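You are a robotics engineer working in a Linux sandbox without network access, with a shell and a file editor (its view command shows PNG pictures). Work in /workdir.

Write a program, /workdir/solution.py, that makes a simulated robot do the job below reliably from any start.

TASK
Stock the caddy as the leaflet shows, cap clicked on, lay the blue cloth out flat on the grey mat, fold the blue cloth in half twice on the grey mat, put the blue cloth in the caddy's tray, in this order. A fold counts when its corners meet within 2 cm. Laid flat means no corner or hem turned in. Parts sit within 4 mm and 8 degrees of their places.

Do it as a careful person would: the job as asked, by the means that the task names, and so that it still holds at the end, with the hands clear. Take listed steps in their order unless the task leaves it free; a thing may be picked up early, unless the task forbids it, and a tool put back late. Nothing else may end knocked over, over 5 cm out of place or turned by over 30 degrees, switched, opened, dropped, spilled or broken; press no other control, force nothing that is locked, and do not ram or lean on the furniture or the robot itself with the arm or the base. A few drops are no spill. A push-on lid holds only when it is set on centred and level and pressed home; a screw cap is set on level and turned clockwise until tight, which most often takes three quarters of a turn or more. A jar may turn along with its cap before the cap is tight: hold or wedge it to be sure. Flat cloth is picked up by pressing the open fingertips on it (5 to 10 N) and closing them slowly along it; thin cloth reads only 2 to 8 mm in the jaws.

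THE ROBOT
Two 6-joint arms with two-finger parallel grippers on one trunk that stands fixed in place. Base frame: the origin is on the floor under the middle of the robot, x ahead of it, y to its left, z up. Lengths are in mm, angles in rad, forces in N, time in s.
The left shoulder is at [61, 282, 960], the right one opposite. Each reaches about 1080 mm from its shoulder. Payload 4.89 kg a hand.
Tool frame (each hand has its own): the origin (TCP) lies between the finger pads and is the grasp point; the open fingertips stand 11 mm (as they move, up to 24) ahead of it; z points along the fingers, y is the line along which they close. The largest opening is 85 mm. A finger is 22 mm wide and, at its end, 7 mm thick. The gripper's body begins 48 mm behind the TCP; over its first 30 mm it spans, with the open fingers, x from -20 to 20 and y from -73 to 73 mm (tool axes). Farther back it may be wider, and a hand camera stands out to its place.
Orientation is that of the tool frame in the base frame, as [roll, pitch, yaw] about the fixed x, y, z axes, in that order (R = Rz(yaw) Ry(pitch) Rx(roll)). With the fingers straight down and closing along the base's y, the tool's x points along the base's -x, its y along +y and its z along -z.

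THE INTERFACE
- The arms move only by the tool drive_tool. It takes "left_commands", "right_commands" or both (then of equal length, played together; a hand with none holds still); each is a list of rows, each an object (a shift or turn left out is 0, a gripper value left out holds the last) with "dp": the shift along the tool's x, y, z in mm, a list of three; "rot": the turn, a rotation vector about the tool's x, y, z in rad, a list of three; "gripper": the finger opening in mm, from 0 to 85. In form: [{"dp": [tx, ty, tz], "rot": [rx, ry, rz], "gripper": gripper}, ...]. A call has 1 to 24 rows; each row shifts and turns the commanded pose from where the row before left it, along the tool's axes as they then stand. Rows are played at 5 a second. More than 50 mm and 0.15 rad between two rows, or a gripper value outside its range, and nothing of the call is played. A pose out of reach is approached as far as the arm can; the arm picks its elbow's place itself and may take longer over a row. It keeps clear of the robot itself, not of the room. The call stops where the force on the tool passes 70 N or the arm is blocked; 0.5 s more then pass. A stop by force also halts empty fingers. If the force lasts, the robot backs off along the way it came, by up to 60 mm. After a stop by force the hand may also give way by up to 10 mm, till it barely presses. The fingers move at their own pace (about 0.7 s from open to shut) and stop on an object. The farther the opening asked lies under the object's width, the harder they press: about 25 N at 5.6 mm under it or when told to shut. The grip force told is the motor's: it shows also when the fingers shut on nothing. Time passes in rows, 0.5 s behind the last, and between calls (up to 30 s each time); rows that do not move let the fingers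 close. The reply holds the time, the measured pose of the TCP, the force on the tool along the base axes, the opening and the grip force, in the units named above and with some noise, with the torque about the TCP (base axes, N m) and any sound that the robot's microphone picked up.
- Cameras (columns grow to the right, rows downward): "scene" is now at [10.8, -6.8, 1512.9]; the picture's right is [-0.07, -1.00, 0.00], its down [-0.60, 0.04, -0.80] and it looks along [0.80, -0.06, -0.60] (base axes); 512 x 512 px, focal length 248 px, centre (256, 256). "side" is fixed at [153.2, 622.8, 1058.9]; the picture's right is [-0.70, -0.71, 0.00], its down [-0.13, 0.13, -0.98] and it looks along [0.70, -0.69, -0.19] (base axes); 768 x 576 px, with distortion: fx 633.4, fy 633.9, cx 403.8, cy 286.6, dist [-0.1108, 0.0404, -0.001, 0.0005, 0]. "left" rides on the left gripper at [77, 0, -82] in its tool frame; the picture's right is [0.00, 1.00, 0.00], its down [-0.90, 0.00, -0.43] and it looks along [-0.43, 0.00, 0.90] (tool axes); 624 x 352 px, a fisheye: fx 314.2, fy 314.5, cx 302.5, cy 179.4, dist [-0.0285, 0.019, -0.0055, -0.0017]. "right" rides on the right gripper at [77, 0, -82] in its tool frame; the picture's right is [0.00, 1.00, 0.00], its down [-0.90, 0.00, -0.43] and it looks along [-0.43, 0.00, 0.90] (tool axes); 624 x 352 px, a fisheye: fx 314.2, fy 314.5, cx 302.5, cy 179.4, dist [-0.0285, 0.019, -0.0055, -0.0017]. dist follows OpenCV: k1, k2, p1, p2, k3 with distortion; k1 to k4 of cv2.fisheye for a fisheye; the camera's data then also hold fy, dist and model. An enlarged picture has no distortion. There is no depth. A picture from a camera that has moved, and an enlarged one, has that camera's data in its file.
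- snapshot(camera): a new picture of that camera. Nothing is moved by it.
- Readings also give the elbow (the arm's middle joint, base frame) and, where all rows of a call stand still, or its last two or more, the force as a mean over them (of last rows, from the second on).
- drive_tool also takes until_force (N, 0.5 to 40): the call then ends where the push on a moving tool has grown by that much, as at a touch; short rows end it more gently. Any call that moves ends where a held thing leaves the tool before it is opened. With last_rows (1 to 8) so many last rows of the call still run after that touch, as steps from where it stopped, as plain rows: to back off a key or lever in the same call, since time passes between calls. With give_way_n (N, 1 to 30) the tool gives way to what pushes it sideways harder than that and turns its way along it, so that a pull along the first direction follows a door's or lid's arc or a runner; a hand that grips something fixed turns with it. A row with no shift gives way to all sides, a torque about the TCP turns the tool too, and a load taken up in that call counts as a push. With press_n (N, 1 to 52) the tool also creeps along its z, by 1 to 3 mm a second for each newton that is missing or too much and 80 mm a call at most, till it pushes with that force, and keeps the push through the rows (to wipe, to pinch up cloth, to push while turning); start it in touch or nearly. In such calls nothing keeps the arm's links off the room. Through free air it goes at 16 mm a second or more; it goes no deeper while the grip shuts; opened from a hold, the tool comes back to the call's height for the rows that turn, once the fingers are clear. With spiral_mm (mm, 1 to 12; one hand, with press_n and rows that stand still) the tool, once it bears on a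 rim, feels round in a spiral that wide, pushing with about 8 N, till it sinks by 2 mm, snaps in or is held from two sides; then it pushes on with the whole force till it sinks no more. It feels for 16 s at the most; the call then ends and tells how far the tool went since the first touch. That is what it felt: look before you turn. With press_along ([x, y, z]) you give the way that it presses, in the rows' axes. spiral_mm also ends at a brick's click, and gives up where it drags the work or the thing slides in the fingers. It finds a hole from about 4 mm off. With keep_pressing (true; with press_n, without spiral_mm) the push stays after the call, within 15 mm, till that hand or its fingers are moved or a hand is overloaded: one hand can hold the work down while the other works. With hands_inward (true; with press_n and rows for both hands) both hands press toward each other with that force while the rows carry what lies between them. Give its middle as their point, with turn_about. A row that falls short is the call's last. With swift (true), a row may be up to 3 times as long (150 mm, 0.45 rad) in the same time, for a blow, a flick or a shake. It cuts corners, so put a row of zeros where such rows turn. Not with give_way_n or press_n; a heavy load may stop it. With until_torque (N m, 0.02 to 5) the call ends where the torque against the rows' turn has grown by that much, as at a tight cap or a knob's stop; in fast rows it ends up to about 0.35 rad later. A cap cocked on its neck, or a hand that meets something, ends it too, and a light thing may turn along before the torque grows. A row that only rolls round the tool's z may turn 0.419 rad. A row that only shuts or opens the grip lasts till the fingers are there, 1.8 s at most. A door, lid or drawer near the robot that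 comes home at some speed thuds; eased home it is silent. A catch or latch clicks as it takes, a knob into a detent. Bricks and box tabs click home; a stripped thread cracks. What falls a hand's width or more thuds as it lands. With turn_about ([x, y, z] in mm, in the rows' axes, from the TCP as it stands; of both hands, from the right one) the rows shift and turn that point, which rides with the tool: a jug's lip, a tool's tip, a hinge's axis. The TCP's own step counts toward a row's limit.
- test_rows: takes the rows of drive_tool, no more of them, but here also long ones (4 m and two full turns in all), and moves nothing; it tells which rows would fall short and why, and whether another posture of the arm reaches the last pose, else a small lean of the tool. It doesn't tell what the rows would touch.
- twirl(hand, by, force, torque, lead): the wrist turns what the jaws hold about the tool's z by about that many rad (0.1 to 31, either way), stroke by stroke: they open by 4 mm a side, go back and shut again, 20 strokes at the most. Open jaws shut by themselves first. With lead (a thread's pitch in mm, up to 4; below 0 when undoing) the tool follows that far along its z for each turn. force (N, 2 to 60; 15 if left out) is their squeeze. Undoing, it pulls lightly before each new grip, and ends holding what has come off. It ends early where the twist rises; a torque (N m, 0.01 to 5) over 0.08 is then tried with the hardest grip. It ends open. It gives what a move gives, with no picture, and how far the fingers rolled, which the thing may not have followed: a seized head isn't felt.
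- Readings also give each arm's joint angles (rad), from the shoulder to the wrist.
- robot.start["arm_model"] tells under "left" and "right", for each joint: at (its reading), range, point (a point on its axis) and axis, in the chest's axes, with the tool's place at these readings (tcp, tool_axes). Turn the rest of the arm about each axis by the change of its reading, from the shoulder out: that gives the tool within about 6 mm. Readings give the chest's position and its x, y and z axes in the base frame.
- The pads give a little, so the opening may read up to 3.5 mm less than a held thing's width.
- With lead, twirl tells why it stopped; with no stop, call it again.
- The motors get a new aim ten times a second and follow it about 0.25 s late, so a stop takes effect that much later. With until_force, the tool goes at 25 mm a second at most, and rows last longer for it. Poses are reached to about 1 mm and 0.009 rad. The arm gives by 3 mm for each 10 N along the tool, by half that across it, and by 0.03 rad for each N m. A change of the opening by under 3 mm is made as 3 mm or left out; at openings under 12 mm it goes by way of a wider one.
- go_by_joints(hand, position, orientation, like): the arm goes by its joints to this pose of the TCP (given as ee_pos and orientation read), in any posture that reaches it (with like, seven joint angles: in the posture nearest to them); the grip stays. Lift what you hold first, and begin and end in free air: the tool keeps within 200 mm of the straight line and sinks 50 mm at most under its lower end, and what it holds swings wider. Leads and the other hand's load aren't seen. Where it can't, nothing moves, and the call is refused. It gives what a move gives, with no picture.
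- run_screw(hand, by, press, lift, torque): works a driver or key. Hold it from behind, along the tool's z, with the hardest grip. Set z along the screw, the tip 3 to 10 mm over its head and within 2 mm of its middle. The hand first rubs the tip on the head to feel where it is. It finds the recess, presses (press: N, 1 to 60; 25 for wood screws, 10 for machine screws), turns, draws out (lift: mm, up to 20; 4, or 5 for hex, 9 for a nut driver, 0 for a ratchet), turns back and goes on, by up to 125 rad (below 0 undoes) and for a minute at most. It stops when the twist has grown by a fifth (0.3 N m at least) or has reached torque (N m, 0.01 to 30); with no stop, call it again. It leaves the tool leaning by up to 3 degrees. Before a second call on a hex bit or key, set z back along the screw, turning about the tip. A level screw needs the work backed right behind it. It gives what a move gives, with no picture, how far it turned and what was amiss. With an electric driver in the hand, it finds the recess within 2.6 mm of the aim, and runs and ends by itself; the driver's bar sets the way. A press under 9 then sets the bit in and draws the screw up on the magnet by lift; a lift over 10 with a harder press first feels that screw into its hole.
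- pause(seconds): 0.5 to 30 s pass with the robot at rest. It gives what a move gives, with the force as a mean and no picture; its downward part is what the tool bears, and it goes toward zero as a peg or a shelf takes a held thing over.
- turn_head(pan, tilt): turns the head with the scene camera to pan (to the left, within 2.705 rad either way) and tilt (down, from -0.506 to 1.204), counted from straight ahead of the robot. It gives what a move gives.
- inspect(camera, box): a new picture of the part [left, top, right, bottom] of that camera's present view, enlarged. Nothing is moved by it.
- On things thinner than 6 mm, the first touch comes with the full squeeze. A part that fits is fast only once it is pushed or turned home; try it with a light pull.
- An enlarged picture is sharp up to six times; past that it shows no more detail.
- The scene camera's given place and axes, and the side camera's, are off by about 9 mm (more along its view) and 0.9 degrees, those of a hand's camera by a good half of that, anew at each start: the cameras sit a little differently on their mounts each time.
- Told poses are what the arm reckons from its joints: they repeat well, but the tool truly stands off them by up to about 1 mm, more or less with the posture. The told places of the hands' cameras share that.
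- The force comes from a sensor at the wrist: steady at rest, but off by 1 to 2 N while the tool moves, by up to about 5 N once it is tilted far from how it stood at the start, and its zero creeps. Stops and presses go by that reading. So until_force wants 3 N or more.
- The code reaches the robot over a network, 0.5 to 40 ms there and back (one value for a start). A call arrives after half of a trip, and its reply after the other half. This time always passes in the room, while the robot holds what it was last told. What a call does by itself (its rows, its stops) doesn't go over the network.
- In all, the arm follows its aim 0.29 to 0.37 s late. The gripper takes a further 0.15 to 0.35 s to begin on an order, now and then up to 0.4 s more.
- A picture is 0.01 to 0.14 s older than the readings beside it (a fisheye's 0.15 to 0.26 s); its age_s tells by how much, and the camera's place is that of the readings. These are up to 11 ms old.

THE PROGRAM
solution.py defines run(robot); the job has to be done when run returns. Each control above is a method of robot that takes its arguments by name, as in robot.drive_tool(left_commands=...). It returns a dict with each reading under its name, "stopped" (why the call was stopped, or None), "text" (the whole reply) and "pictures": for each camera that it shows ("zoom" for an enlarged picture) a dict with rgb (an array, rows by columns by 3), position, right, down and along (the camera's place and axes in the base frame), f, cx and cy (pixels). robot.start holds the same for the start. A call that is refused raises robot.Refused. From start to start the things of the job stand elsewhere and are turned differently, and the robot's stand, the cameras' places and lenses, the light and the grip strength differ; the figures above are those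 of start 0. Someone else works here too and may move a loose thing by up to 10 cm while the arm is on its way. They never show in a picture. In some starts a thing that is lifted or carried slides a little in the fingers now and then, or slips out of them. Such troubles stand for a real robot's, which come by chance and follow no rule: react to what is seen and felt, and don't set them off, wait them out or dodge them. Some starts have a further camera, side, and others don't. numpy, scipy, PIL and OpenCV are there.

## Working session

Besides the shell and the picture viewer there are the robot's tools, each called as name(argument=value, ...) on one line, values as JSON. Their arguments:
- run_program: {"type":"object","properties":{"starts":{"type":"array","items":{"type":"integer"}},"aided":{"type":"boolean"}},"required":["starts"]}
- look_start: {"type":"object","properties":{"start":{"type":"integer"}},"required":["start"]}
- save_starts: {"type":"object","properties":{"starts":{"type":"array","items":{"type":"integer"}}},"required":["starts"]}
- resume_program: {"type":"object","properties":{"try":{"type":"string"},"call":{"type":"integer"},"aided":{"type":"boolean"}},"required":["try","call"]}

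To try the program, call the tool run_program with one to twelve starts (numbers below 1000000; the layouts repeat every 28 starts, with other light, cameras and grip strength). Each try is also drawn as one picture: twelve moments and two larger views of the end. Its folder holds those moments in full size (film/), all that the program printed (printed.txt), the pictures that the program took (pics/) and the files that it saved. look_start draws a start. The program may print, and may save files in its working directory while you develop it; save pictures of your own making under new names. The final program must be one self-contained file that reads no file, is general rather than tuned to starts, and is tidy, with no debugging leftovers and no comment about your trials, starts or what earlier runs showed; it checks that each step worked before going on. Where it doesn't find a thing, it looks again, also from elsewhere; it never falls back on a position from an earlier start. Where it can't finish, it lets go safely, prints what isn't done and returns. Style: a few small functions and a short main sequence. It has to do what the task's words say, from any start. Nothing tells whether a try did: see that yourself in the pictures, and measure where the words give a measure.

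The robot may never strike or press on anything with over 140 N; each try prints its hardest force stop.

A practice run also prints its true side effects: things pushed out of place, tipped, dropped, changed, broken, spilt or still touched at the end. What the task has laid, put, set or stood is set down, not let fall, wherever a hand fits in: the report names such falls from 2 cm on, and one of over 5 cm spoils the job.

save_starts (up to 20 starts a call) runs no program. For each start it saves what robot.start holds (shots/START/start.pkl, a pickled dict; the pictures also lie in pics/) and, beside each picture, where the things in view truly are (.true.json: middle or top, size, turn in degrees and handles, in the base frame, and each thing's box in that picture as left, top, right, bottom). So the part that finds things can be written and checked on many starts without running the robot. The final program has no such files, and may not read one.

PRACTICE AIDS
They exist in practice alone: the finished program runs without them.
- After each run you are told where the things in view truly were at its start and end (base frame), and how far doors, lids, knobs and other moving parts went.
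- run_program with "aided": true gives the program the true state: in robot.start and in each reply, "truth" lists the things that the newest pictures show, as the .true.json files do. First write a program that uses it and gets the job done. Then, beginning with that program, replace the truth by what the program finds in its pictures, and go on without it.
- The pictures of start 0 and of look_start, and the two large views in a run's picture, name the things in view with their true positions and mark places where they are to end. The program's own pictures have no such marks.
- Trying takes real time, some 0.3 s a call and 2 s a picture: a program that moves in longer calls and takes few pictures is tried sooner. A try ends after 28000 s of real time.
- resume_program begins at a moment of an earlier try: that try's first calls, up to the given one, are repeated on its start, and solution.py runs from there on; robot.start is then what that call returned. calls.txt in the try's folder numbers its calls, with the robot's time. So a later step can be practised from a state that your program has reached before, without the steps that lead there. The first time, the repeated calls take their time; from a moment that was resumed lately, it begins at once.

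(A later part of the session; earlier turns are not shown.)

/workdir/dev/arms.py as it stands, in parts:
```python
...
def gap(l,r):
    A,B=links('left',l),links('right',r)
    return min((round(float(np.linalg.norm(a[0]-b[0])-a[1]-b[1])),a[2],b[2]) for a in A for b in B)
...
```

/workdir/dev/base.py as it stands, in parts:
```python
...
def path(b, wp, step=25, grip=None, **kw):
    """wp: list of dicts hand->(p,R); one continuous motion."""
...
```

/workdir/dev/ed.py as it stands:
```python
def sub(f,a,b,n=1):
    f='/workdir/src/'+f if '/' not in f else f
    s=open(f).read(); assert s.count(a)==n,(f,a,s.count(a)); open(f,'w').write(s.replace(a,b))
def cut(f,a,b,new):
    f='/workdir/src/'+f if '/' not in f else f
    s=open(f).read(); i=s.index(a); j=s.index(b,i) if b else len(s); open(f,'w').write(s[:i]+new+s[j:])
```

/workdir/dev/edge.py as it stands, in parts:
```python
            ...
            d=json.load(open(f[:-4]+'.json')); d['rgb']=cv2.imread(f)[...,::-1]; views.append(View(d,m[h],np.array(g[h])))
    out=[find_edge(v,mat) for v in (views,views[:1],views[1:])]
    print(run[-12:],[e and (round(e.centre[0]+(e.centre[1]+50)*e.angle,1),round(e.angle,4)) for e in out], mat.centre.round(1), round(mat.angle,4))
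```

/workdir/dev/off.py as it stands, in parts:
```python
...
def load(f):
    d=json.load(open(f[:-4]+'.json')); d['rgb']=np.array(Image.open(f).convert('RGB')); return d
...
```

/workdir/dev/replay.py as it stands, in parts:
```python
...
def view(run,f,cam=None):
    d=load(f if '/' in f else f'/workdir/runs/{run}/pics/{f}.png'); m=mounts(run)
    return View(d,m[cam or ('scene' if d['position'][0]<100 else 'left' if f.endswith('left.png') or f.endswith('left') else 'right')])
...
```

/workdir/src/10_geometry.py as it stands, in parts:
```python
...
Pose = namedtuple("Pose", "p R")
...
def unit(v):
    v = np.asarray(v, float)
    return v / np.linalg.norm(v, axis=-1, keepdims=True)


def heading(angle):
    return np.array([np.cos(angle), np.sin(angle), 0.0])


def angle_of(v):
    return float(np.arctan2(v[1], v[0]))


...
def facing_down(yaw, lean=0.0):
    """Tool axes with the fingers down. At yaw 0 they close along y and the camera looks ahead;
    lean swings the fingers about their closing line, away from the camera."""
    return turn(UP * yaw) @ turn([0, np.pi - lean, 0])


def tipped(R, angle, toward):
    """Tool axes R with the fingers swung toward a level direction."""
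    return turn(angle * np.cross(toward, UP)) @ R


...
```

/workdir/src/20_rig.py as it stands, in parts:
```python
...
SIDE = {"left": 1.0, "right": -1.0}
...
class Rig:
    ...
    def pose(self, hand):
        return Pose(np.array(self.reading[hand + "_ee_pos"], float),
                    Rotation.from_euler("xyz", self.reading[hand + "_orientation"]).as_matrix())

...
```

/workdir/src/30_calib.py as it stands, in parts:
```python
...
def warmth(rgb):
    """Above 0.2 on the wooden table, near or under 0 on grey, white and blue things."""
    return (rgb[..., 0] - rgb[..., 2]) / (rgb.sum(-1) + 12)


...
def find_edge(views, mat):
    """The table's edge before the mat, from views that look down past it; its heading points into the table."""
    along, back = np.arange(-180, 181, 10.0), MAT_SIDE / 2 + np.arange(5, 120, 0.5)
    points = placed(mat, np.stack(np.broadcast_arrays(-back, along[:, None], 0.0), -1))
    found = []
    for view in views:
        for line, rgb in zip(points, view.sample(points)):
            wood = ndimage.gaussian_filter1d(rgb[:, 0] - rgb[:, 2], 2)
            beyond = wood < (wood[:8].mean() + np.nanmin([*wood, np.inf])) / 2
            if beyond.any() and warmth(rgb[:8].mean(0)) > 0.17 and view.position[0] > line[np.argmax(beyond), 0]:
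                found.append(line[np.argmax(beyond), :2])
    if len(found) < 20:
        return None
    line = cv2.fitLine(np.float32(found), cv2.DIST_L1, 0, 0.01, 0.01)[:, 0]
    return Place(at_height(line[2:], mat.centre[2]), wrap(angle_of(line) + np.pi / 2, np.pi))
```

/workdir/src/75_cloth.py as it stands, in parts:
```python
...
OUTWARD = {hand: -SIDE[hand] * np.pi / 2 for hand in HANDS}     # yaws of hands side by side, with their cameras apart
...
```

View /tmp/a.png

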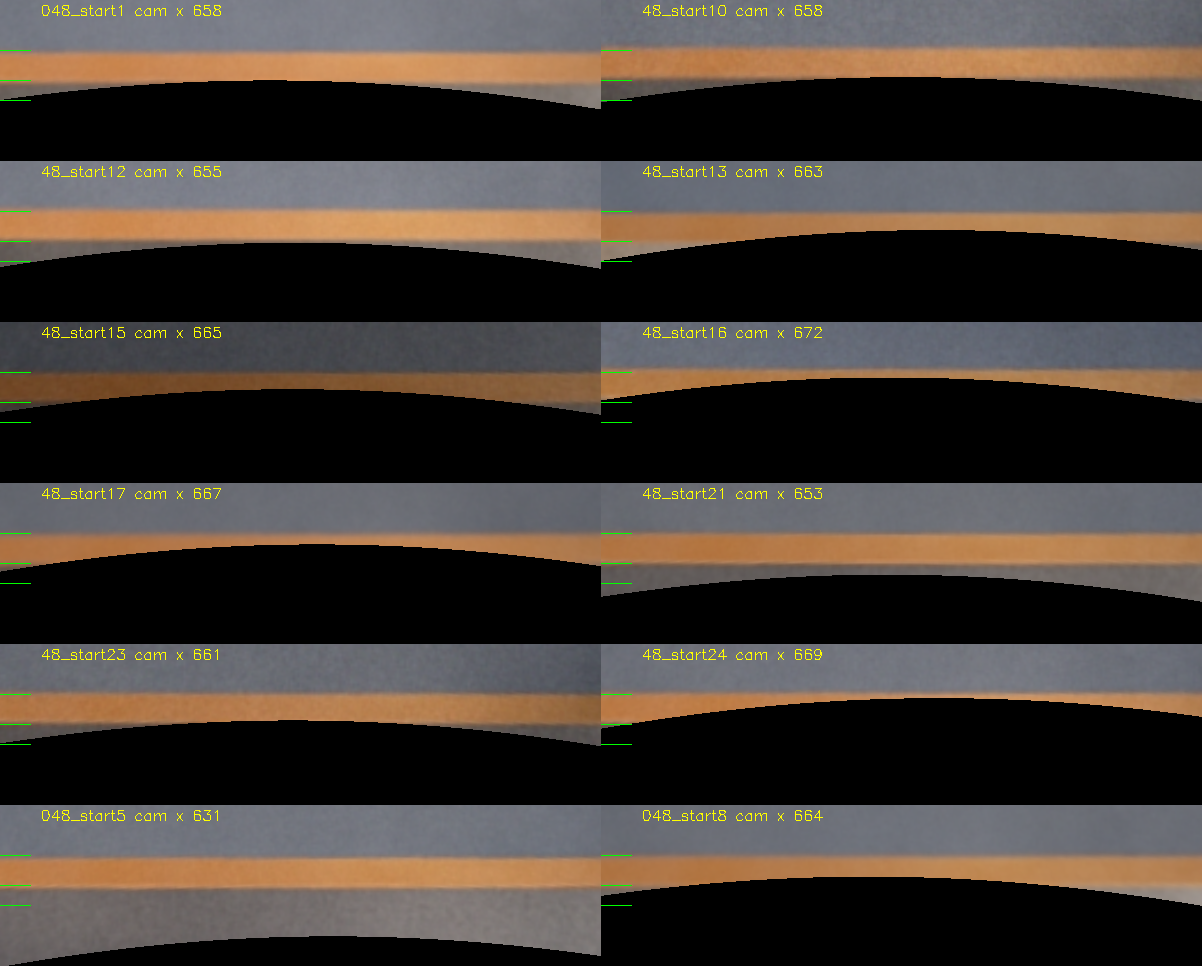

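```bash
cd /workdir; python3 - <<'E'
import sys; sys.path.insert(0,'dev')
from ed import *
sub('dev/edge.py',"[1:2]:","[1:6]:")
sub('dev/edge.py',"(views,views[:1],views[1:])","(views,views[:5],views[5:])")
sub('src/30_calib.py','''np.arange(5, 120, 0.5)''','''np.arange(4, 80, 0.5)''')
sub('src/30_calib.py','''            wood = ndimage.gaussian_filter1d(rgb[:, 0] - rgb[:, 2], 2)
            beyond = wood < (wood[:8].mean() + np.nanmin([*wood, np.inf])) / 2
            if beyond.any() and warmth(rgb[:8].mean(0)) > 0.17 and view.position[0] > line[np.argmax(beyond), 0]:
                found.append(line[np.argmax(beyond), :2])
''','''            warm = ndimage.gaussian_filter1d(warmth(rgb), 2)
            beyond = warm < 0.6 * warm[:8].mean()
            if beyond.any() and warm[:8].min() > 0.17 and view.position[0] > line[np.argmax(beyond), 0]:
                found.append(line[np.argmax(beyond), :2])
''')
E
python3 dev/edge.py 048 028 2>&1 | sed 's/np.float64//g' | tail -40
```

```text
s/028_start0 [((610.7), -0.0023), ((611.0), -0.0005), ((610.5), -0.0034)] [825.5 -50.7 739.9] -0.0005
s/028_start1 [((608.5), -0.0029), ((608.4), -0.0024), ((608.7), -0.0038)] [823.6 -51.1 740.3] -0.0005
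/028_start12 [((610.0), -0.002), ((610.0), -0.002), ((609.0), -0.002)] [825.  -51.6 740.7] -0.002
/028_start16 [((611.2), -0.0015), ((611.6), 0.0003), ((610.7), -0.0015)] [825.7 -49.9 740.9] -0.0015
s/028_start2 [((609.5), -0.002), ((609.5), -0.002), ((609.3), -0.0039)] [825.  -50.4 740.1] -0.002
/028_start22 [((609.8), -0.0007), ((608.8), -0.0009), ((610.1), -0.0022)] [824.6 -49.3 740.2] 0.001
s/028_start3 [((609.3), -0.0039), ((609.8), -0.0031), ((608.5), -0.006)] [824.4 -50.9 740. ] -0.001
s/028_start4 [((609.6), -0.0), ((609.2), -0.0), ((609.7), -0.0)] [824.2 -49.2 740.7] 0.0
s/028_start5 [((609.0), -0.0026), ((608.8), -0.001), ((609.3), -0.001)] [823.8 -50.6 739.6] -0.001
s/028_start6 [((610.2), -0.0034), ((609.9), -0.001), ((610.2), -0.0052)] [825.4 -49.6 740.4] -0.001
s/028_start7 [((610.5), -0.0032), ((609.9), -0.0), ((610.9), -0.0045)] [825.4 -50.8 739.8] 0.0
s/028_start9 [((608.7), -0.0042), ((609.0), -0.006), ((608.5), -0.005)] [824.4 -50.3 740.4] 0.0
s/048_start1 [((608.4), -0.0033), ((608.5), -0.001), ((608.6), -0.0042)] [823.5 -51.1 740.5] -0.001
/048_start10 [((610.2), -0.0005), ((610.7), 0.0029), ((609.9), -0.0022)] [825.7 -50.1 740.8] -0.0005
/048_start12 [((610.0), -0.0015), ((610.4), -0.0034), ((609.2), -0.0046)] [825.  -51.4 740.9] -0.0015
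/048_start13 [((609.2), -0.0005), ((608.7), -0.0005), ((609.6), -0.0034)] [824.2 -50.2 740.3] -0.0005
/048_start15 [((610.0), -0.0005), ((610.2), -0.0022), ((609.7), -0.0024)] [824.5 -49.9 740.2] -0.0005
/048_start16 [((611.3), -0.001), ((611.8), -0.001), ((610.8), -0.001)] [825.8 -50.  740.9] -0.001
/048_start17 [((609.3), -0.0005), ((609.3), -0.0005), ((609.5), -0.0023)] [824.2 -50.4 739.8] -0.0005
/048_start21 [((610.2), -0.001), ((609.7), -0.001), ((610.2), -0.001)] [824.7 -49.8 740.8] -0.001
/048_start23 [((610.2), -0.0032), ((610.4), -0.0015), ((609.9), -0.0015)] [824.9 -50.  740.3] -0.0015
/048_start24 [((610.5), -0.0005), ((610.5), -0.0005), ((610.3), -0.0028)] [825.  -50.8 740.1] -0.0005
s/048_start5 [((609.0), -0.0015), ((608.8), -0.0), ((609.3), -0.0)] [823.8 -50.5 739. ] 0.0
s/048_start8 [((610.4), -0.0028), ((609.4), -0.0), ((610.7), -0.0017)] [824.9 -50.  740.2] 0.0
```

```bash
cd /workdir; sed -n '1,60p' dev/arms.py; grep -n '^1[5-9] \|^2[0-9] ' runs/063_start16/log.txt | cut -c1-200; python3 - <<'E'
import pickle,glob
f=sorted(glob.glob('/workdir/shots/*/start.pkl'))[0]
s=pickle.load(open(f,'rb'))
for j in s['arm_model']['right']['joints'] if isinstance(s['arm_model']['right'],dict) and 'joints' in s['arm_model']['right'] else [s['arm_model']['right']]: print(j)
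E
```

```text
import sys; sys.path.insert(0,'/workdir/dev')
import glob
for f in sorted(glob.glob('/workdir/src/*.py')): exec(open(f).read())
def links(hand, pose):
    f=pose.R[:,2]; base=np.array([60,420*SIDE[hand],960.])
    w3=pose.p-242*f; w=w3-base
    swing=angle_of(w)+SIDE[hand]*np.arcsin(min(1,127/np.hypot(*w[:2]))); n=heading(swing+np.pi/2)
    w2=w3-100*unit(np.cross(f,n)); w1=w2+127*n*SIDE[hand]
    d=w1-base; L=np.linalg.norm(d); a=(425**2-392**2+L*L)/2/L; h=np.sqrt(max(0,425**2-a*a))
    up=unit(np.cross(d,n)); up*=np.sign(up[2]); el=base+d/L*a+up*h
    cam=pose.p+pose.R@[77,0,-82]
    seg=lambda a,b,r,name:[(a+(b-a)*t,r,name) for t in np.linspace(0,1,12)]
    return seg(el,w1,45,'fore')+seg(w1,w2,45,'w12')+seg(w2,w3,45,'w23')+seg(w3,pose.p-120*f,45,'flange')+seg(pose.p+pose.R@[0,-50,-65],pose.p+pose.R@[0,50,-65],23,'body')+[(cam,28,'cam')]+seg(pose.p-50*f,pose.p+15*f,15,'fing')
def gap(l,r):
    A,B=links('left',l),links('right',r)
    return min((round(float(np.linalg.norm(a[0]-b[0])-a[1]-b[1])),a[2],b[2]) for a in A for b in B)
if __name__=='__main__':
    P=lambda x,y,z=740:np.array([x,y,z],float)
    for s in (104,115): print('abreast',s,gap(*[tips_at(p) for p in abreast(P(750,-40),0,s).values()]))
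    for name,(l,r) in {'13':(P(905,-140),P(660,-150)),'1':(P(681,95),P(935,68)),'left hem':(P(660,100),P(915,100))}.items():
        al=unit(l-r)
        for sw in (0.3,0.5):
            ps=[Pinch(p,0,sw*al[0]*al) for p in (l,r)]
            print(name,sw,gap(*map(tips_at,ps)),[round(slack(h,tips_at(p))) for h,p in zip(HANDS,ps)])
25:15 None inspe camera=scene box=[192, 236, 317, 316]
27:16 280.5 drive left=24 right=24 l[540.9, 41.6, 753.6] F[2.6, -5.3, 5.7] w56.0 g0.1 r[543.2, -98.7, 754.3] F[0.7, -1.6, -0.4] w56.3 g0.1
28:17 281.4 drive left=3 right=3 l[540.9, 41.5, 753.7] F[2.9, -5.0, 5.7] w56.0 g0.1 r[543.2, -98.7, 754.3] F[0.8, -1.5, -0.2] w56.3 g0.0 !!  |  {'right hand out of reach, approached as far as the arm 
29:18 None inspe camera=left box=[174, 77, 287, 352]
30:19 None inspe camera=right box=[308, 71, 407, 352]
31:20 283.6 drive left=7 right=7 l[579.6, 31.8, 747.2] F[2.1, -4.7, 5.6] w56.0 g0.1 r[578.9, -89.0, 746.7] F[-0.1, -1.3, -0.1] w56.3 g0.2
32:21 284.9 drive left=3 right=3 l[579.0, 31.1, 747.4] F[2.3, -4.3, 5.6] w56.0 g0.1 r[578.9, -89.9, 746.7] F[-0.1, -0.8, 0.0] w56.3 g0.0
33:22 None inspe camera=left box=[175, 76, 286, 352]
34:23 None inspe camera=right box=[309, 71, 405, 352]
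35:24 293.6 drive left=7 right=7 l[575.0, 32.3, 747.3] F[2.5, -4.9, 5.4] w2.4 g26.9 r[574.4, -90.9, 747.9] F[0.8, -1.0, -0.2] w1.9 g43.5
38:25 None inspe camera=left box=[175, 76, 286, 352]
39:26 None inspe camera=right box=[309, 71, 405, 352]
41:27 298.0 drive left=18 right=18 l[727.2, 35.0, 880.9] F[0.9, -1.3, 1.2] w2.4 g27.4 r[732.6, -90.0, 883.8] F[-0.4, 1.5, 0.4] w1.9 g42.5
43:28 None inspe camera=left box=[154, 97, 407, 286]
44:29 302.4 drive left=18 right=18 l[870.8, 34.1, 776.2] F[1.2, -0.2, 1.8] w2.4 g26.7 r[879.5, -88.1, 779.3] F[-0.4, 1.2, 9.0] w1.9 g42.8
{'at': [0.23283, 0.09844, 0.0, 1.74707, 1.84569, 1.57045, 0.23335], 'range': [[-2.96706, 2.96706], [-1.65806, 1.95477], [0.0, 0.0], [0.03491, 2.86234], [-1.15192, 4.76475], [-2.96706, 2.96706], [-3.05433, 3.05433]], 'point': [[60.0, -420.0, 0.0], [28.2, -285.7, 0.0], [28.2, -285.7, 0.0], [99.1, -403.6, 422.9], [466.2, -316.5, 316.6], [436.9, -192.9, 316.6], [534.2, -169.8, 216.6]], 'axis': [[0.0, 0.0, 1.0], [-0.2307, 0.973, 0.0], [0.0, 0.0, 0.0], [-0.2307, 0.973, 0.0], [0.2307, -0.973, 0.0], [-0.973, -0.2307, 0.0], [-0.0001, 0.0003, -1.0]], 'slides': [False, False, False, False, False, False, False], 'tcp': [534.2, -169.8, 74.5], 'tool_axes': [[-1.0, 0.0006, 0.0001], [0.0006, 1.0, 0.0003], [-0.0001, 0.0003, -1.0]]}
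```

```bash
cd /workdir; cat > /tmp/j.py <<'E'
import sys; sys.path.insert(0,'/workdir/dev')
from arms import *
def q5(hand,pose):
    f=pose.R[:,2]; base=np.array([60,420*SIDE[hand],960.])
    w3=pose.p-242*f; w=w3-base
    swing=angle_of(w)+SIDE[hand]*np.arcsin(min(1,127/np.hypot(*w[:2]))); n=heading(swing+np.pi/2); r=heading(swing)
    u=unit(np.cross(f,n)); d=w3-100*u-base; x,z=d@r,d[2]; L=np.hypot(x,z)
    el=np.arccos((L*L-425**2-392**2)/2/425/392); sh=np.pi/2-np.arctan2(z,x)-np.arctan2(392*np.sin(el),425+392*np.cos(el))
    return round(sh+el+np.arctan2(u[2],u@r),2), round(sh,2), round(el,2)
def ep(hand,x,y,tilt,lean,z=744):
    R=tipped(facing_down(OUTWARD[hand],lean),tilt,heading(0)); return Pose(np.array([x,y,z])-22*R[:,2],R)
print('check',q5('right',Pose(np.array([534.1,-170,1034.4]),facing_down(0))),'limit pose',q5('right',ep('right',560,-93,1.4,0.25,750)),q5('left',ep('left',560,36,1.4,0.25,750)))
for tilt in (1.4,1.25,1.1):
  for lean in (0.25,0,-0.2):
    print(tilt,lean,[ (q5('left',ep('left',x,-50+h,tilt,lean))[0],q5('right',ep('right',x,-50-h,tilt,lean))[0],gap(ep('left',x,-50+h,tilt,lean),ep('right',x,-50-h,tilt,lean))[0]) for h in (130,55) for x in (580,607)])
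E
python3 /tmp/j.py | sed 's/np.float64//g'
```

```text
check ((1.85), (0.1), (1.74)) limit pose ((4.77), (1.29), (2.08)) ((4.64), (1.27), (1.97))
1.4 0.25 [((4.71), (4.9), 233), ((4.65), (4.83), 233), ((4.54), (4.76), 83), ((4.5), (4.7), 83)]
1.4 0 [((4.55), (4.78), 170), ((4.51), (4.72), 170), ((4.37), (4.61), 20), ((4.34), (4.57), 20)]
1.4 -0.2 [((4.39), (4.64), 65), ((4.35), (4.59), 65), ((4.19), (4.45), -85), ((4.17), (4.41), -85)]
1.25 0.25 [((4.54), (4.74), 233), ((4.49), (4.66), 233), ((4.38), (4.59), 83), ((4.33), (4.54), 83)]
1.25 0 [((4.36), (4.61), 170), ((4.32), (4.55), 170), ((4.17), (4.43), 20), ((4.15), (4.38), 20)]
1.25 -0.2 [((4.17), (4.44), 65), ((4.14), (4.4), 65), ((3.95), (4.24), -85), ((3.94), (4.21), -85)]
1.1 0.25 [((4.35), (4.54), 233), ((4.3), (4.46), 233), ((4.19), (4.4), 83), ((4.15), (4.34), 83)]
1.1 0 [((4.16), (4.4), 170), ((4.12), (4.34), 170), ((3.96), (4.22), 20), ((3.94), (4.18), 20)]
1.1 -0.2 [((3.94), (4.22), 65), ((3.91), (4.18), 65), ((3.72), (4.01), -85), ((3.71), (3.98), -85)]
```

```bash
cd /workdir; ls src dev runs | head -120; wc -l src/*.py; cat /tmp/g3.py
```

```text
dev:
arms.py
base.py
brief.sh
build.sh
cl.py
ed.py
edge.py
f1.py
f1b.py
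folds.py
hv.py
last.py
mont.py
mounts010.pkl
off.py
old028
old036
old037
old040
old048
old055
pics.py
replay.py
res.py
spy.py
st.py
tc.py
unr.py

runs:
003_start0
004_start0
005_start0
006_start0
007_start0
008_start0
009_start0
010_start0
010_start1
010_start10
010_start11
010_start17
010_start18
010_start20
010_start22
010_start3
010_start4
010_start6
010_start9
011_start0
011_start2
011_start20
011_start3
011_start6
011_start8
012_start0
013_start0
013_start1
013_start12
013_start2
013_start20
013_start23
013_start3
013_start4
013_start5
013_start6
013_start7
013_start8
014_start0
014_start12
014_start13
014_start14
014_start15
014_start16
014_start2
014_start3
014_start4
014_start5
014_start6
014_start7
015_start1
015_start12
015_start16
015_start22
015_start4
015_start9
016_start16
017_start12
018_start12
019_start12
020_start12
021_start12
022_start12
023_start12
024_start12
025_start9
026_start1
027_start12
028_start0
028_start1
028_start12
028_start16
028_start2
028_start22
028_start3
028_start4
028_start5
028_start6
028_start7
028_start9
029_start0
030_start0
031_start0
032_start1
032_start10
032_start12
032_start13
032_start15
032_start16
   10 src/00_head.py
  106 src/10_geometry.py
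  148 src/20_rig.py
  113 src/30_calib.py
  169 src/40_parts.py
   60 src/45_caddy.py
  173 src/50_room.py
  294 src/60_stock.py
  105 src/70_seecloth.py
  151 src/75_cloth.py
  164 src/78_flat.py
  129 src/80_fold.py
 1622 total
V = {"peek": 1, "over": 17, "tilt": 1.4, "lean": 0.25, "inset": 18, "end": 0, "arc": 0.8, "force": 4}
def table_edge(room, p):
    ahead = heading(room.mat.angle)
    return at_height(p - ahead * (225 + (p - room.mat.centre) @ ahead), room.level)

def slide(rig, room, pinches, start, end, swing):
    """Presses the shut fingertips on the cloth and slides it, so that a point goes from a start to an end, turning it."""
    def stop(t):
        R = turn(UP * swing * t)
        return {hand: Pinch(start + t * (end - start) + R @ (pinch.p - start), pinch.yaw + swing * t, R @ pinch.sway) for hand, pinch in pinches.items()}
    if hover(rig, room, pinches) and touch_down(rig, room, pinches, 0, V["force"]):
        now = {hand: rig.pose(hand) for hand in pinches}
        def at(t):
            R = turn(UP * swing * t)
            return {hand: Pose(start + t * (end - start) + R @ (pose.p - start), R @ pose.R) for hand, pose in now.items()}
        rig.follow(*(at(t) for t in np.linspace(0, 1, 13)[1:]), step=16, press_n=V["force"])
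    lift_off(rig, room, HANDS)

def edge_pose(hand, tip, ahead, tilt, opening, lean):
    R = tipped(facing_down(OUTWARD[hand] + angle_of(ahead), lean), tilt, ahead)
    return Pose(tip - tip_ahead(opening) * R[:, 2], R)

def fold_again(rig, room, quad):
    crease, left, loose, right = middles_of(quad, room.mat.angle)
    along, centre, length = unit(left - right), quad.mean(0), np.linalg.norm(left - right)
    ahead = heading(room.mat.angle)
    edge = table_edge(room, placed(room.mat, (0, 15, 0)))
    trace("pinch table edge", edge)
    pinches = {"left": Pinch(left - 40 * along, -0.8), "right": Pinch(right + 42 * along, np.pi / 2, 0.25 * along)}
    slide(rig, room, pinches, centre, edge + ahead * (length / 2 - V["over"]), wrap(room.mat.angle - angle_of(along)))
    quad, _ = quad_of(see_cloth(rig, room))
    quad = np.roll(quad, -np.argmax(quad @ heading(room.mat.angle + np.pi / 4)), 0)   # far left, near left, near right, far right
    trace("pinch quad", quad[:, :2].ravel())
    ahead = unit(quad[0] - quad[1] + quad[3] - quad[2]); side = np.cross(UP, ahead)
    ends = {"left": quad[0] - V["inset"] * side, "right": quad[3] + V["inset"] * side}
    tips = {hand: table_edge(room, end) - 3 * ahead + 3 * UP for hand, end in ends.items()}
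    def poses(back, opening): 
        ps = {hand: edge_pose(hand, tips[hand], ahead, V["tilt"], opening, V["lean"]) for hand in HANDS}
        return {hand: Pose(p.p - back * p.R[:, 2], p.R) for hand, p in ps.items()}
    rig.follow({h: raised(p, 120) for h, p in poses(40, 56).items()}, poses(40, 56), grip=56, exact=True)
    peek(rig, "left", "right")
    rig.follow(poses(0, 56), step=12, exact=True)
    peek(rig, "left", "right")
    rig.drive({hand: [{"gripper": float(g), "dp": [0, 0, tip_ahead(a) - tip_ahead(g)]} for a, g in zip((56, 44, 32, 20, 8, 0, 0), (44, 32, 20, 8, 0, 0, 0))] for hand in HANDS})
    trace("pinch", {hand: (rig.width(hand), rig.squeeze(hand), tip_of(rig, hand)) for hand in HANDS})
    peek(rig, "left", "right")
    D = {hand: (ends[hand] - tips[hand]) @ ahead for hand in HANDS}
    way = {hand: 2 * D[hand] - length + V["end"] for hand in HANDS}
    trace("pinch lip", {h: length - D[h] for h in HANDS})
    arc = [{hand: edge_pose(hand, tips[hand] + way[hand] / 2 * ((1 - np.cos(np.pi * t)) * ahead + V["arc"] * np.sin(np.pi * t) * UP) + 9 * t * UP, ahead, V["tilt"] * max(0, 1 - 1.6 * t), 0, V["lean"]) for hand in HANDS}
           for t in np.linspace(0, 1, 13)[1:]]
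    rig.follow(*arc[:6], step=14); peek(rig, "left")
    rig.follow(*arc[6:], step=14); peek(rig, "left", "right")
    room.cloth = (quad[0] + quad[3]) / 2 - 75 * ahead
    slip_off(rig, room, HANDS, ahead, 15)
    rig.look("left"); rig.look("right")

def run(robot):
    rig, room = restore(robot)
    room.cloth = placed(room.mat, (-95, 10, 0))
    quad = folded_to(rig, room, CLOTH_SIDE, CLOTH_SIDE / 2)
    fold_again(rig, room, quad)
    quad = folded_to(rig, room, CLOTH_SIDE / 2, CLOTH_SIDE / 2)
```

```bash
cd /workdir; cat src/00_head.py src/10_geometry.py src/20_rig.py
```

```text
import copy
from collections import namedtuple

import cv2
import numpy as np
from scipy import ndimage
from scipy.optimize import least_squares
from scipy.spatial.transform import Rotation

MAT_SIDE = 400.0
# ---------------------------------------------------------------- geometry

UP = np.array([0.0, 0.0, 1.0])
Pose = namedtuple("Pose", "p R")
Place = namedtuple("Place", "centre angle")     # a point on the table and a heading


def unit(v):
    v = np.asarray(v, float)
    return v / np.linalg.norm(v, axis=-1, keepdims=True)


def heading(angle):
    return np.array([np.cos(angle), np.sin(angle), 0.0])


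def angle_of(v):
    return float(np.arctan2(v[1], v[0]))


def wrap(angle, period=2 * np.pi):
    return (angle + period / 2) % period - period / 2


def turn(vector):
    return Rotation.from_rotvec(vector).as_matrix()


def at_height(p, z):
    return np.array([p[0], p[1], z], float)


def placed(place, local):
    """Points given in a place's own frame, in the base frame."""
    return place.centre + np.asarray(local, float) @ turn(UP * place.angle).T


def facing_down(yaw, lean=0.0):
    """Tool axes with the fingers down. At yaw 0 they close along y and the camera looks ahead;
    lean swings the fingers about their closing line, away from the camera."""
    return turn(UP * yaw) @ turn([0, np.pi - lean, 0])


def tipped(R, angle, toward):
    """Tool axes R with the fingers swung toward a level direction."""
    return turn(angle * np.cross(toward, UP)) @ R


def grid(centre, half, step):
    """Level points round a centre; rows run along x, columns along y."""
    dx, dy = np.meshgrid(*(np.arange(-h, h + step / 2, step) for h in np.broadcast_to(half, 2)), indexing="ij")
    return centre + np.stack([dx, dy, 0 * dx], -1)


# ---------------------------------------------------------------- pictures

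class View:
    """A picture and its camera, corrected by `mount` (shift and turn in the camera's own axes) and colour gains."""

    def __init__(self, data, mount, gains=1.0):
        self.data = data
        self.rgb = (np.asarray(data["rgb"]) * gains).astype(np.float32)
        self.told = Rotation.from_matrix(np.column_stack([data[k] for k in ("right", "down", "along")])).as_matrix()
        self.seat(mount)

    def seat(self, mount):
        self.position = np.asarray(self.data["position"], float) + self.told @ mount[:3]
        self.axes = self.told @ turn(mount[3:])

    def project(self, points):
        d = self.data
        x, y, z = np.moveaxis((np.asarray(points) - self.position) @ self.axes, -1, 0)
        if d.get("model") == "fisheye":
            r = np.hypot(x, y) + 1e-9
            a = np.minimum(np.arctan2(r, z), 1.6)
            scale = a * np.polyval([*d["dist"][::-1], 1.0], a * a) / r
        else:
            scale = 1 / np.maximum(z, 1e-3)
        return np.stack([d["cx"] + d["f"] * scale * x, d["cy"] + d.get("fy", d["f"]) * scale * y], -1) - 0.5

    def sample(self, points, image=None):
        """The picture's values at points in space; NaN outside it."""
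        image = self.rgb if image is None else image
        uv = np.clip(self.project(points), -9, 9999).astype(np.float32)
        count = uv.size // 2
        flat = np.resize(uv.reshape(-1, 2), (-(-count // 1024), 1024, 2))
        values = cv2.remap(image, flat, None, cv2.INTER_LINEAR, borderValue=(np.nan,) * 4)
        return values.reshape(-1, *image.shape[2:])[:count].reshape(uv.shape[:-1] + image.shape[2:])

    def onto(self, points, z):
        """Where the sight lines through points meet the level z."""
        rays = np.asarray(points) - self.position
        return self.position + rays * ((z - self.position[2]) / rays[..., 2])[..., None]

    def pixel_size(self, points):
        return np.linalg.norm(np.asarray(points) - self.position, axis=-1) / self.data["f"]


def largest(mask):
    count, labels, stats, _ = cv2.connectedComponentsWithStats(mask.astype(np.uint8), connectivity=4)
    return labels == 1 + np.argmax(stats[1:, cv2.CC_STAT_AREA]) if count > 1 else np.zeros_like(mask, bool)


def opened(mask, size):
    disc = cv2.getStructuringElement(cv2.MORPH_ELLIPSE, (size, size))
    return cv2.morphologyEx(mask.astype(np.uint8), cv2.MORPH_OPEN, disc) > 0
# ---------------------------------------------------------------- the robot

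HANDS = ("left", "right")
SIDE = {"left": 1.0, "right": -1.0}


class Trouble(Exception):
    """A step has failed for good."""


def tip_ahead(opening):
    """How far the fingertips stand ahead of the TCP."""
    return 11 + 13 * (1 - (opening / 85.0) ** 2.6)


def yaw_of(R):
    return wrap(angle_of(R[:, 1]) - np.pi / 2)


def raised(pose, dz):
    return Pose(pose.p + UP * dz, pose.R)


def between(a, b, t):
    """A pose on the way from a to b; the wrist never turns through its half-turn stop."""
    yaw_a, yaw_b = yaw_of(a.R), yaw_of(b.R)
    A, B = turn(-UP * yaw_a) @ a.R, turn(-UP * yaw_b) @ b.R
    swing = Rotation.from_matrix(A.T @ B).as_rotvec()
    return Pose(a.p + t * (b.p - a.p), turn(UP * (yaw_a + t * (yaw_b - yaw_a))) @ A @ turn(t * swing))


def row_between(a, b):
    return {"dp": (a.R.T @ (b.p - a.p)).tolist(), "rot": Rotation.from_matrix(a.R.T @ b.R).as_rotvec().tolist()}


def slack(hand, pose):
    """How much reach the arm has to spare at a pose, in mm."""
    fingers = pose.R[:, 2]
    wrist = pose.p - 242 * fingers - [60, 420 * SIDE[hand], 960]
    swing = angle_of(wrist) + SIDE[hand] * np.arcsin(min(1, 127 / np.hypot(*wrist[:2])))
    normal = heading(swing + np.pi / 2)
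    joint = wrist - 100 * unit(np.cross(fingers, normal))
    return 803 - np.linalg.norm(joint - normal * (joint @ normal))


def rest_pose(hand):
    return Pose(np.array([600.0, 480 * SIDE[hand], 1100]), facing_down(0))


class Rig:
    """The robot, its latest readings and the seats of its cameras."""

    def __init__(self, robot):
        self.robot = robot
        self.reading = robot.start
        self.sounds = ""
        self.lenses = dict(robot.start["pictures"])
        self.seen_from = {hand: self.pose(hand) for hand in HANDS}
        self.mounts = {camera: np.zeros(6) for camera in ("scene", *HANDS)}
        self.gains = dict.fromkeys(self.mounts, 1.0)

    def pose(self, hand):
        return Pose(np.array(self.reading[hand + "_ee_pos"], float),
                    Rotation.from_euler("xyz", self.reading[hand + "_orientation"]).as_matrix())

    def width(self, hand):
        return self.reading[hand + "_gripper_width"]

    def squeeze(self, hand):
        return self.reading[hand + "_grasp_force"]

    def heard_click(self):
        return any(word in self.sounds for word in ("snap", "click"))

    def drive(self, rows, **options):
        """Plays rows, given for each hand; tells whether they ran to their end."""
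        count = len(next(iter(rows.values())))
        for k in range(0, count, 24):
            commands = {hand + "_commands": rows[hand][k:k + 24] for hand in rows}
            self.reading = self.robot.drive_tool(**commands, **options)
            self.sounds += str(self.reading.get("heard", ""))
            if self.reading["stopped"] or k + 24 < count and any("out of reach" in key for key in self.reading):
                return False
        return True

    def follow(self, *goals, step=40.0, grip=None, exact=False, **options):
        """Moves through goals, each a pose for one or both hands; tells whether the last was reached."""
        now = {hand: self.pose(hand) for hand in goals[0]}
        rows = {hand: [] for hand in now}
        for goal in goals:
            count = 1
            for hand, pose in goal.items():
                angle = 20 * np.linalg.norm(row_between(now[hand], between(now[hand], pose, 0.05))["rot"])
                count = max(count, np.linalg.norm(pose.p - now[hand].p) / step, angle / 0.13)
            for hand, pose in goal.items():
                way = [between(now[hand], pose, t) for t in np.linspace(0, 1, int(np.ceil(count)) + 1)]
                rows[hand] += [row_between(a, b) for a, b in zip(way, way[1:])]
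            now = goal
        for hand in rows:
            rows[hand] += [{}] * (3 if exact else 0)
            if grip is not None:
                rows[hand][0]["gripper"] = float(grip)
        if not self.drive(rows, **options):
            return False
        left = {hand: [row_between(self.pose(hand), pose), {}, {}] for hand, pose in now.items()}
        error = max(max(np.linalg.norm(row["dp"]), 100 * np.linalg.norm(row["rot"])) for row, _, _ in left.values())
        return error < 8 and (not exact or error < 0.5 or self.drive(left))

    def move(self, hand, *poses, **options):
        return self.follow(*({hand: pose} for pose in poses), **options)

    def grip(self, hands, opening):
        return self.drive({hand: [{"gripper": float(opening)}, {}] for hand in hands})

    def over(self, hand, pose, level):
        """The way to a pose: up to a level, across, and down."""
        now = self.pose(hand)
        return [Pose(at_height(now.p, max(level, now.p[2])), now.R)][:int(now.p[2] < level - 5)] + \
               [Pose(at_height(pose.p, max(level, pose.p[2])), pose.R), pose][:1 + int(pose.p[2] < level - 5)]

    def turn_head(self, pan, tilt):
        self.reading = self.robot.turn_head(pan=float(pan), tilt=float(tilt))
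        self.look("scene")

    def lens(self, camera):
        """The camera as it stands now, with its last picture."""
        data = dict(self.lenses[camera])
        if camera in HANDS:
            then, now = self.seen_from[camera], self.pose(camera)
            R = now.R @ then.R.T
            data.update({key: R @ data[key] for key in ("right", "down", "along")})
            data["position"] = now.p + R @ (np.asarray(data["position"]) - then.p)
        return View(data, self.mounts[camera], self.gains[camera])

    def look(self, camera, at=None):
        """A new picture; enlarged on the points `at`, if they are given."""
        if at is None:
            data = self.lenses[camera] = self.robot.snapshot(camera=camera)["pictures"][camera]
            if camera in HANDS:
                self.seen_from[camera] = self.pose(camera)
        else:
            lens = self.lens(camera)
            uv = lens.project(np.reshape(at, (-1, 3)))
            size = np.array(lens.rgb.shape[1::-1])
            low = np.clip(uv.min(0), 0, size - 60)
            box = np.r_[low, np.clip(uv.max(0), low + 60, size)]
            data = self.robot.inspect(camera=camera, box=[int(v) for v in box])["pictures"]["zoom"]
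        return View(data, self.mounts[camera], self.gains[camera])
```

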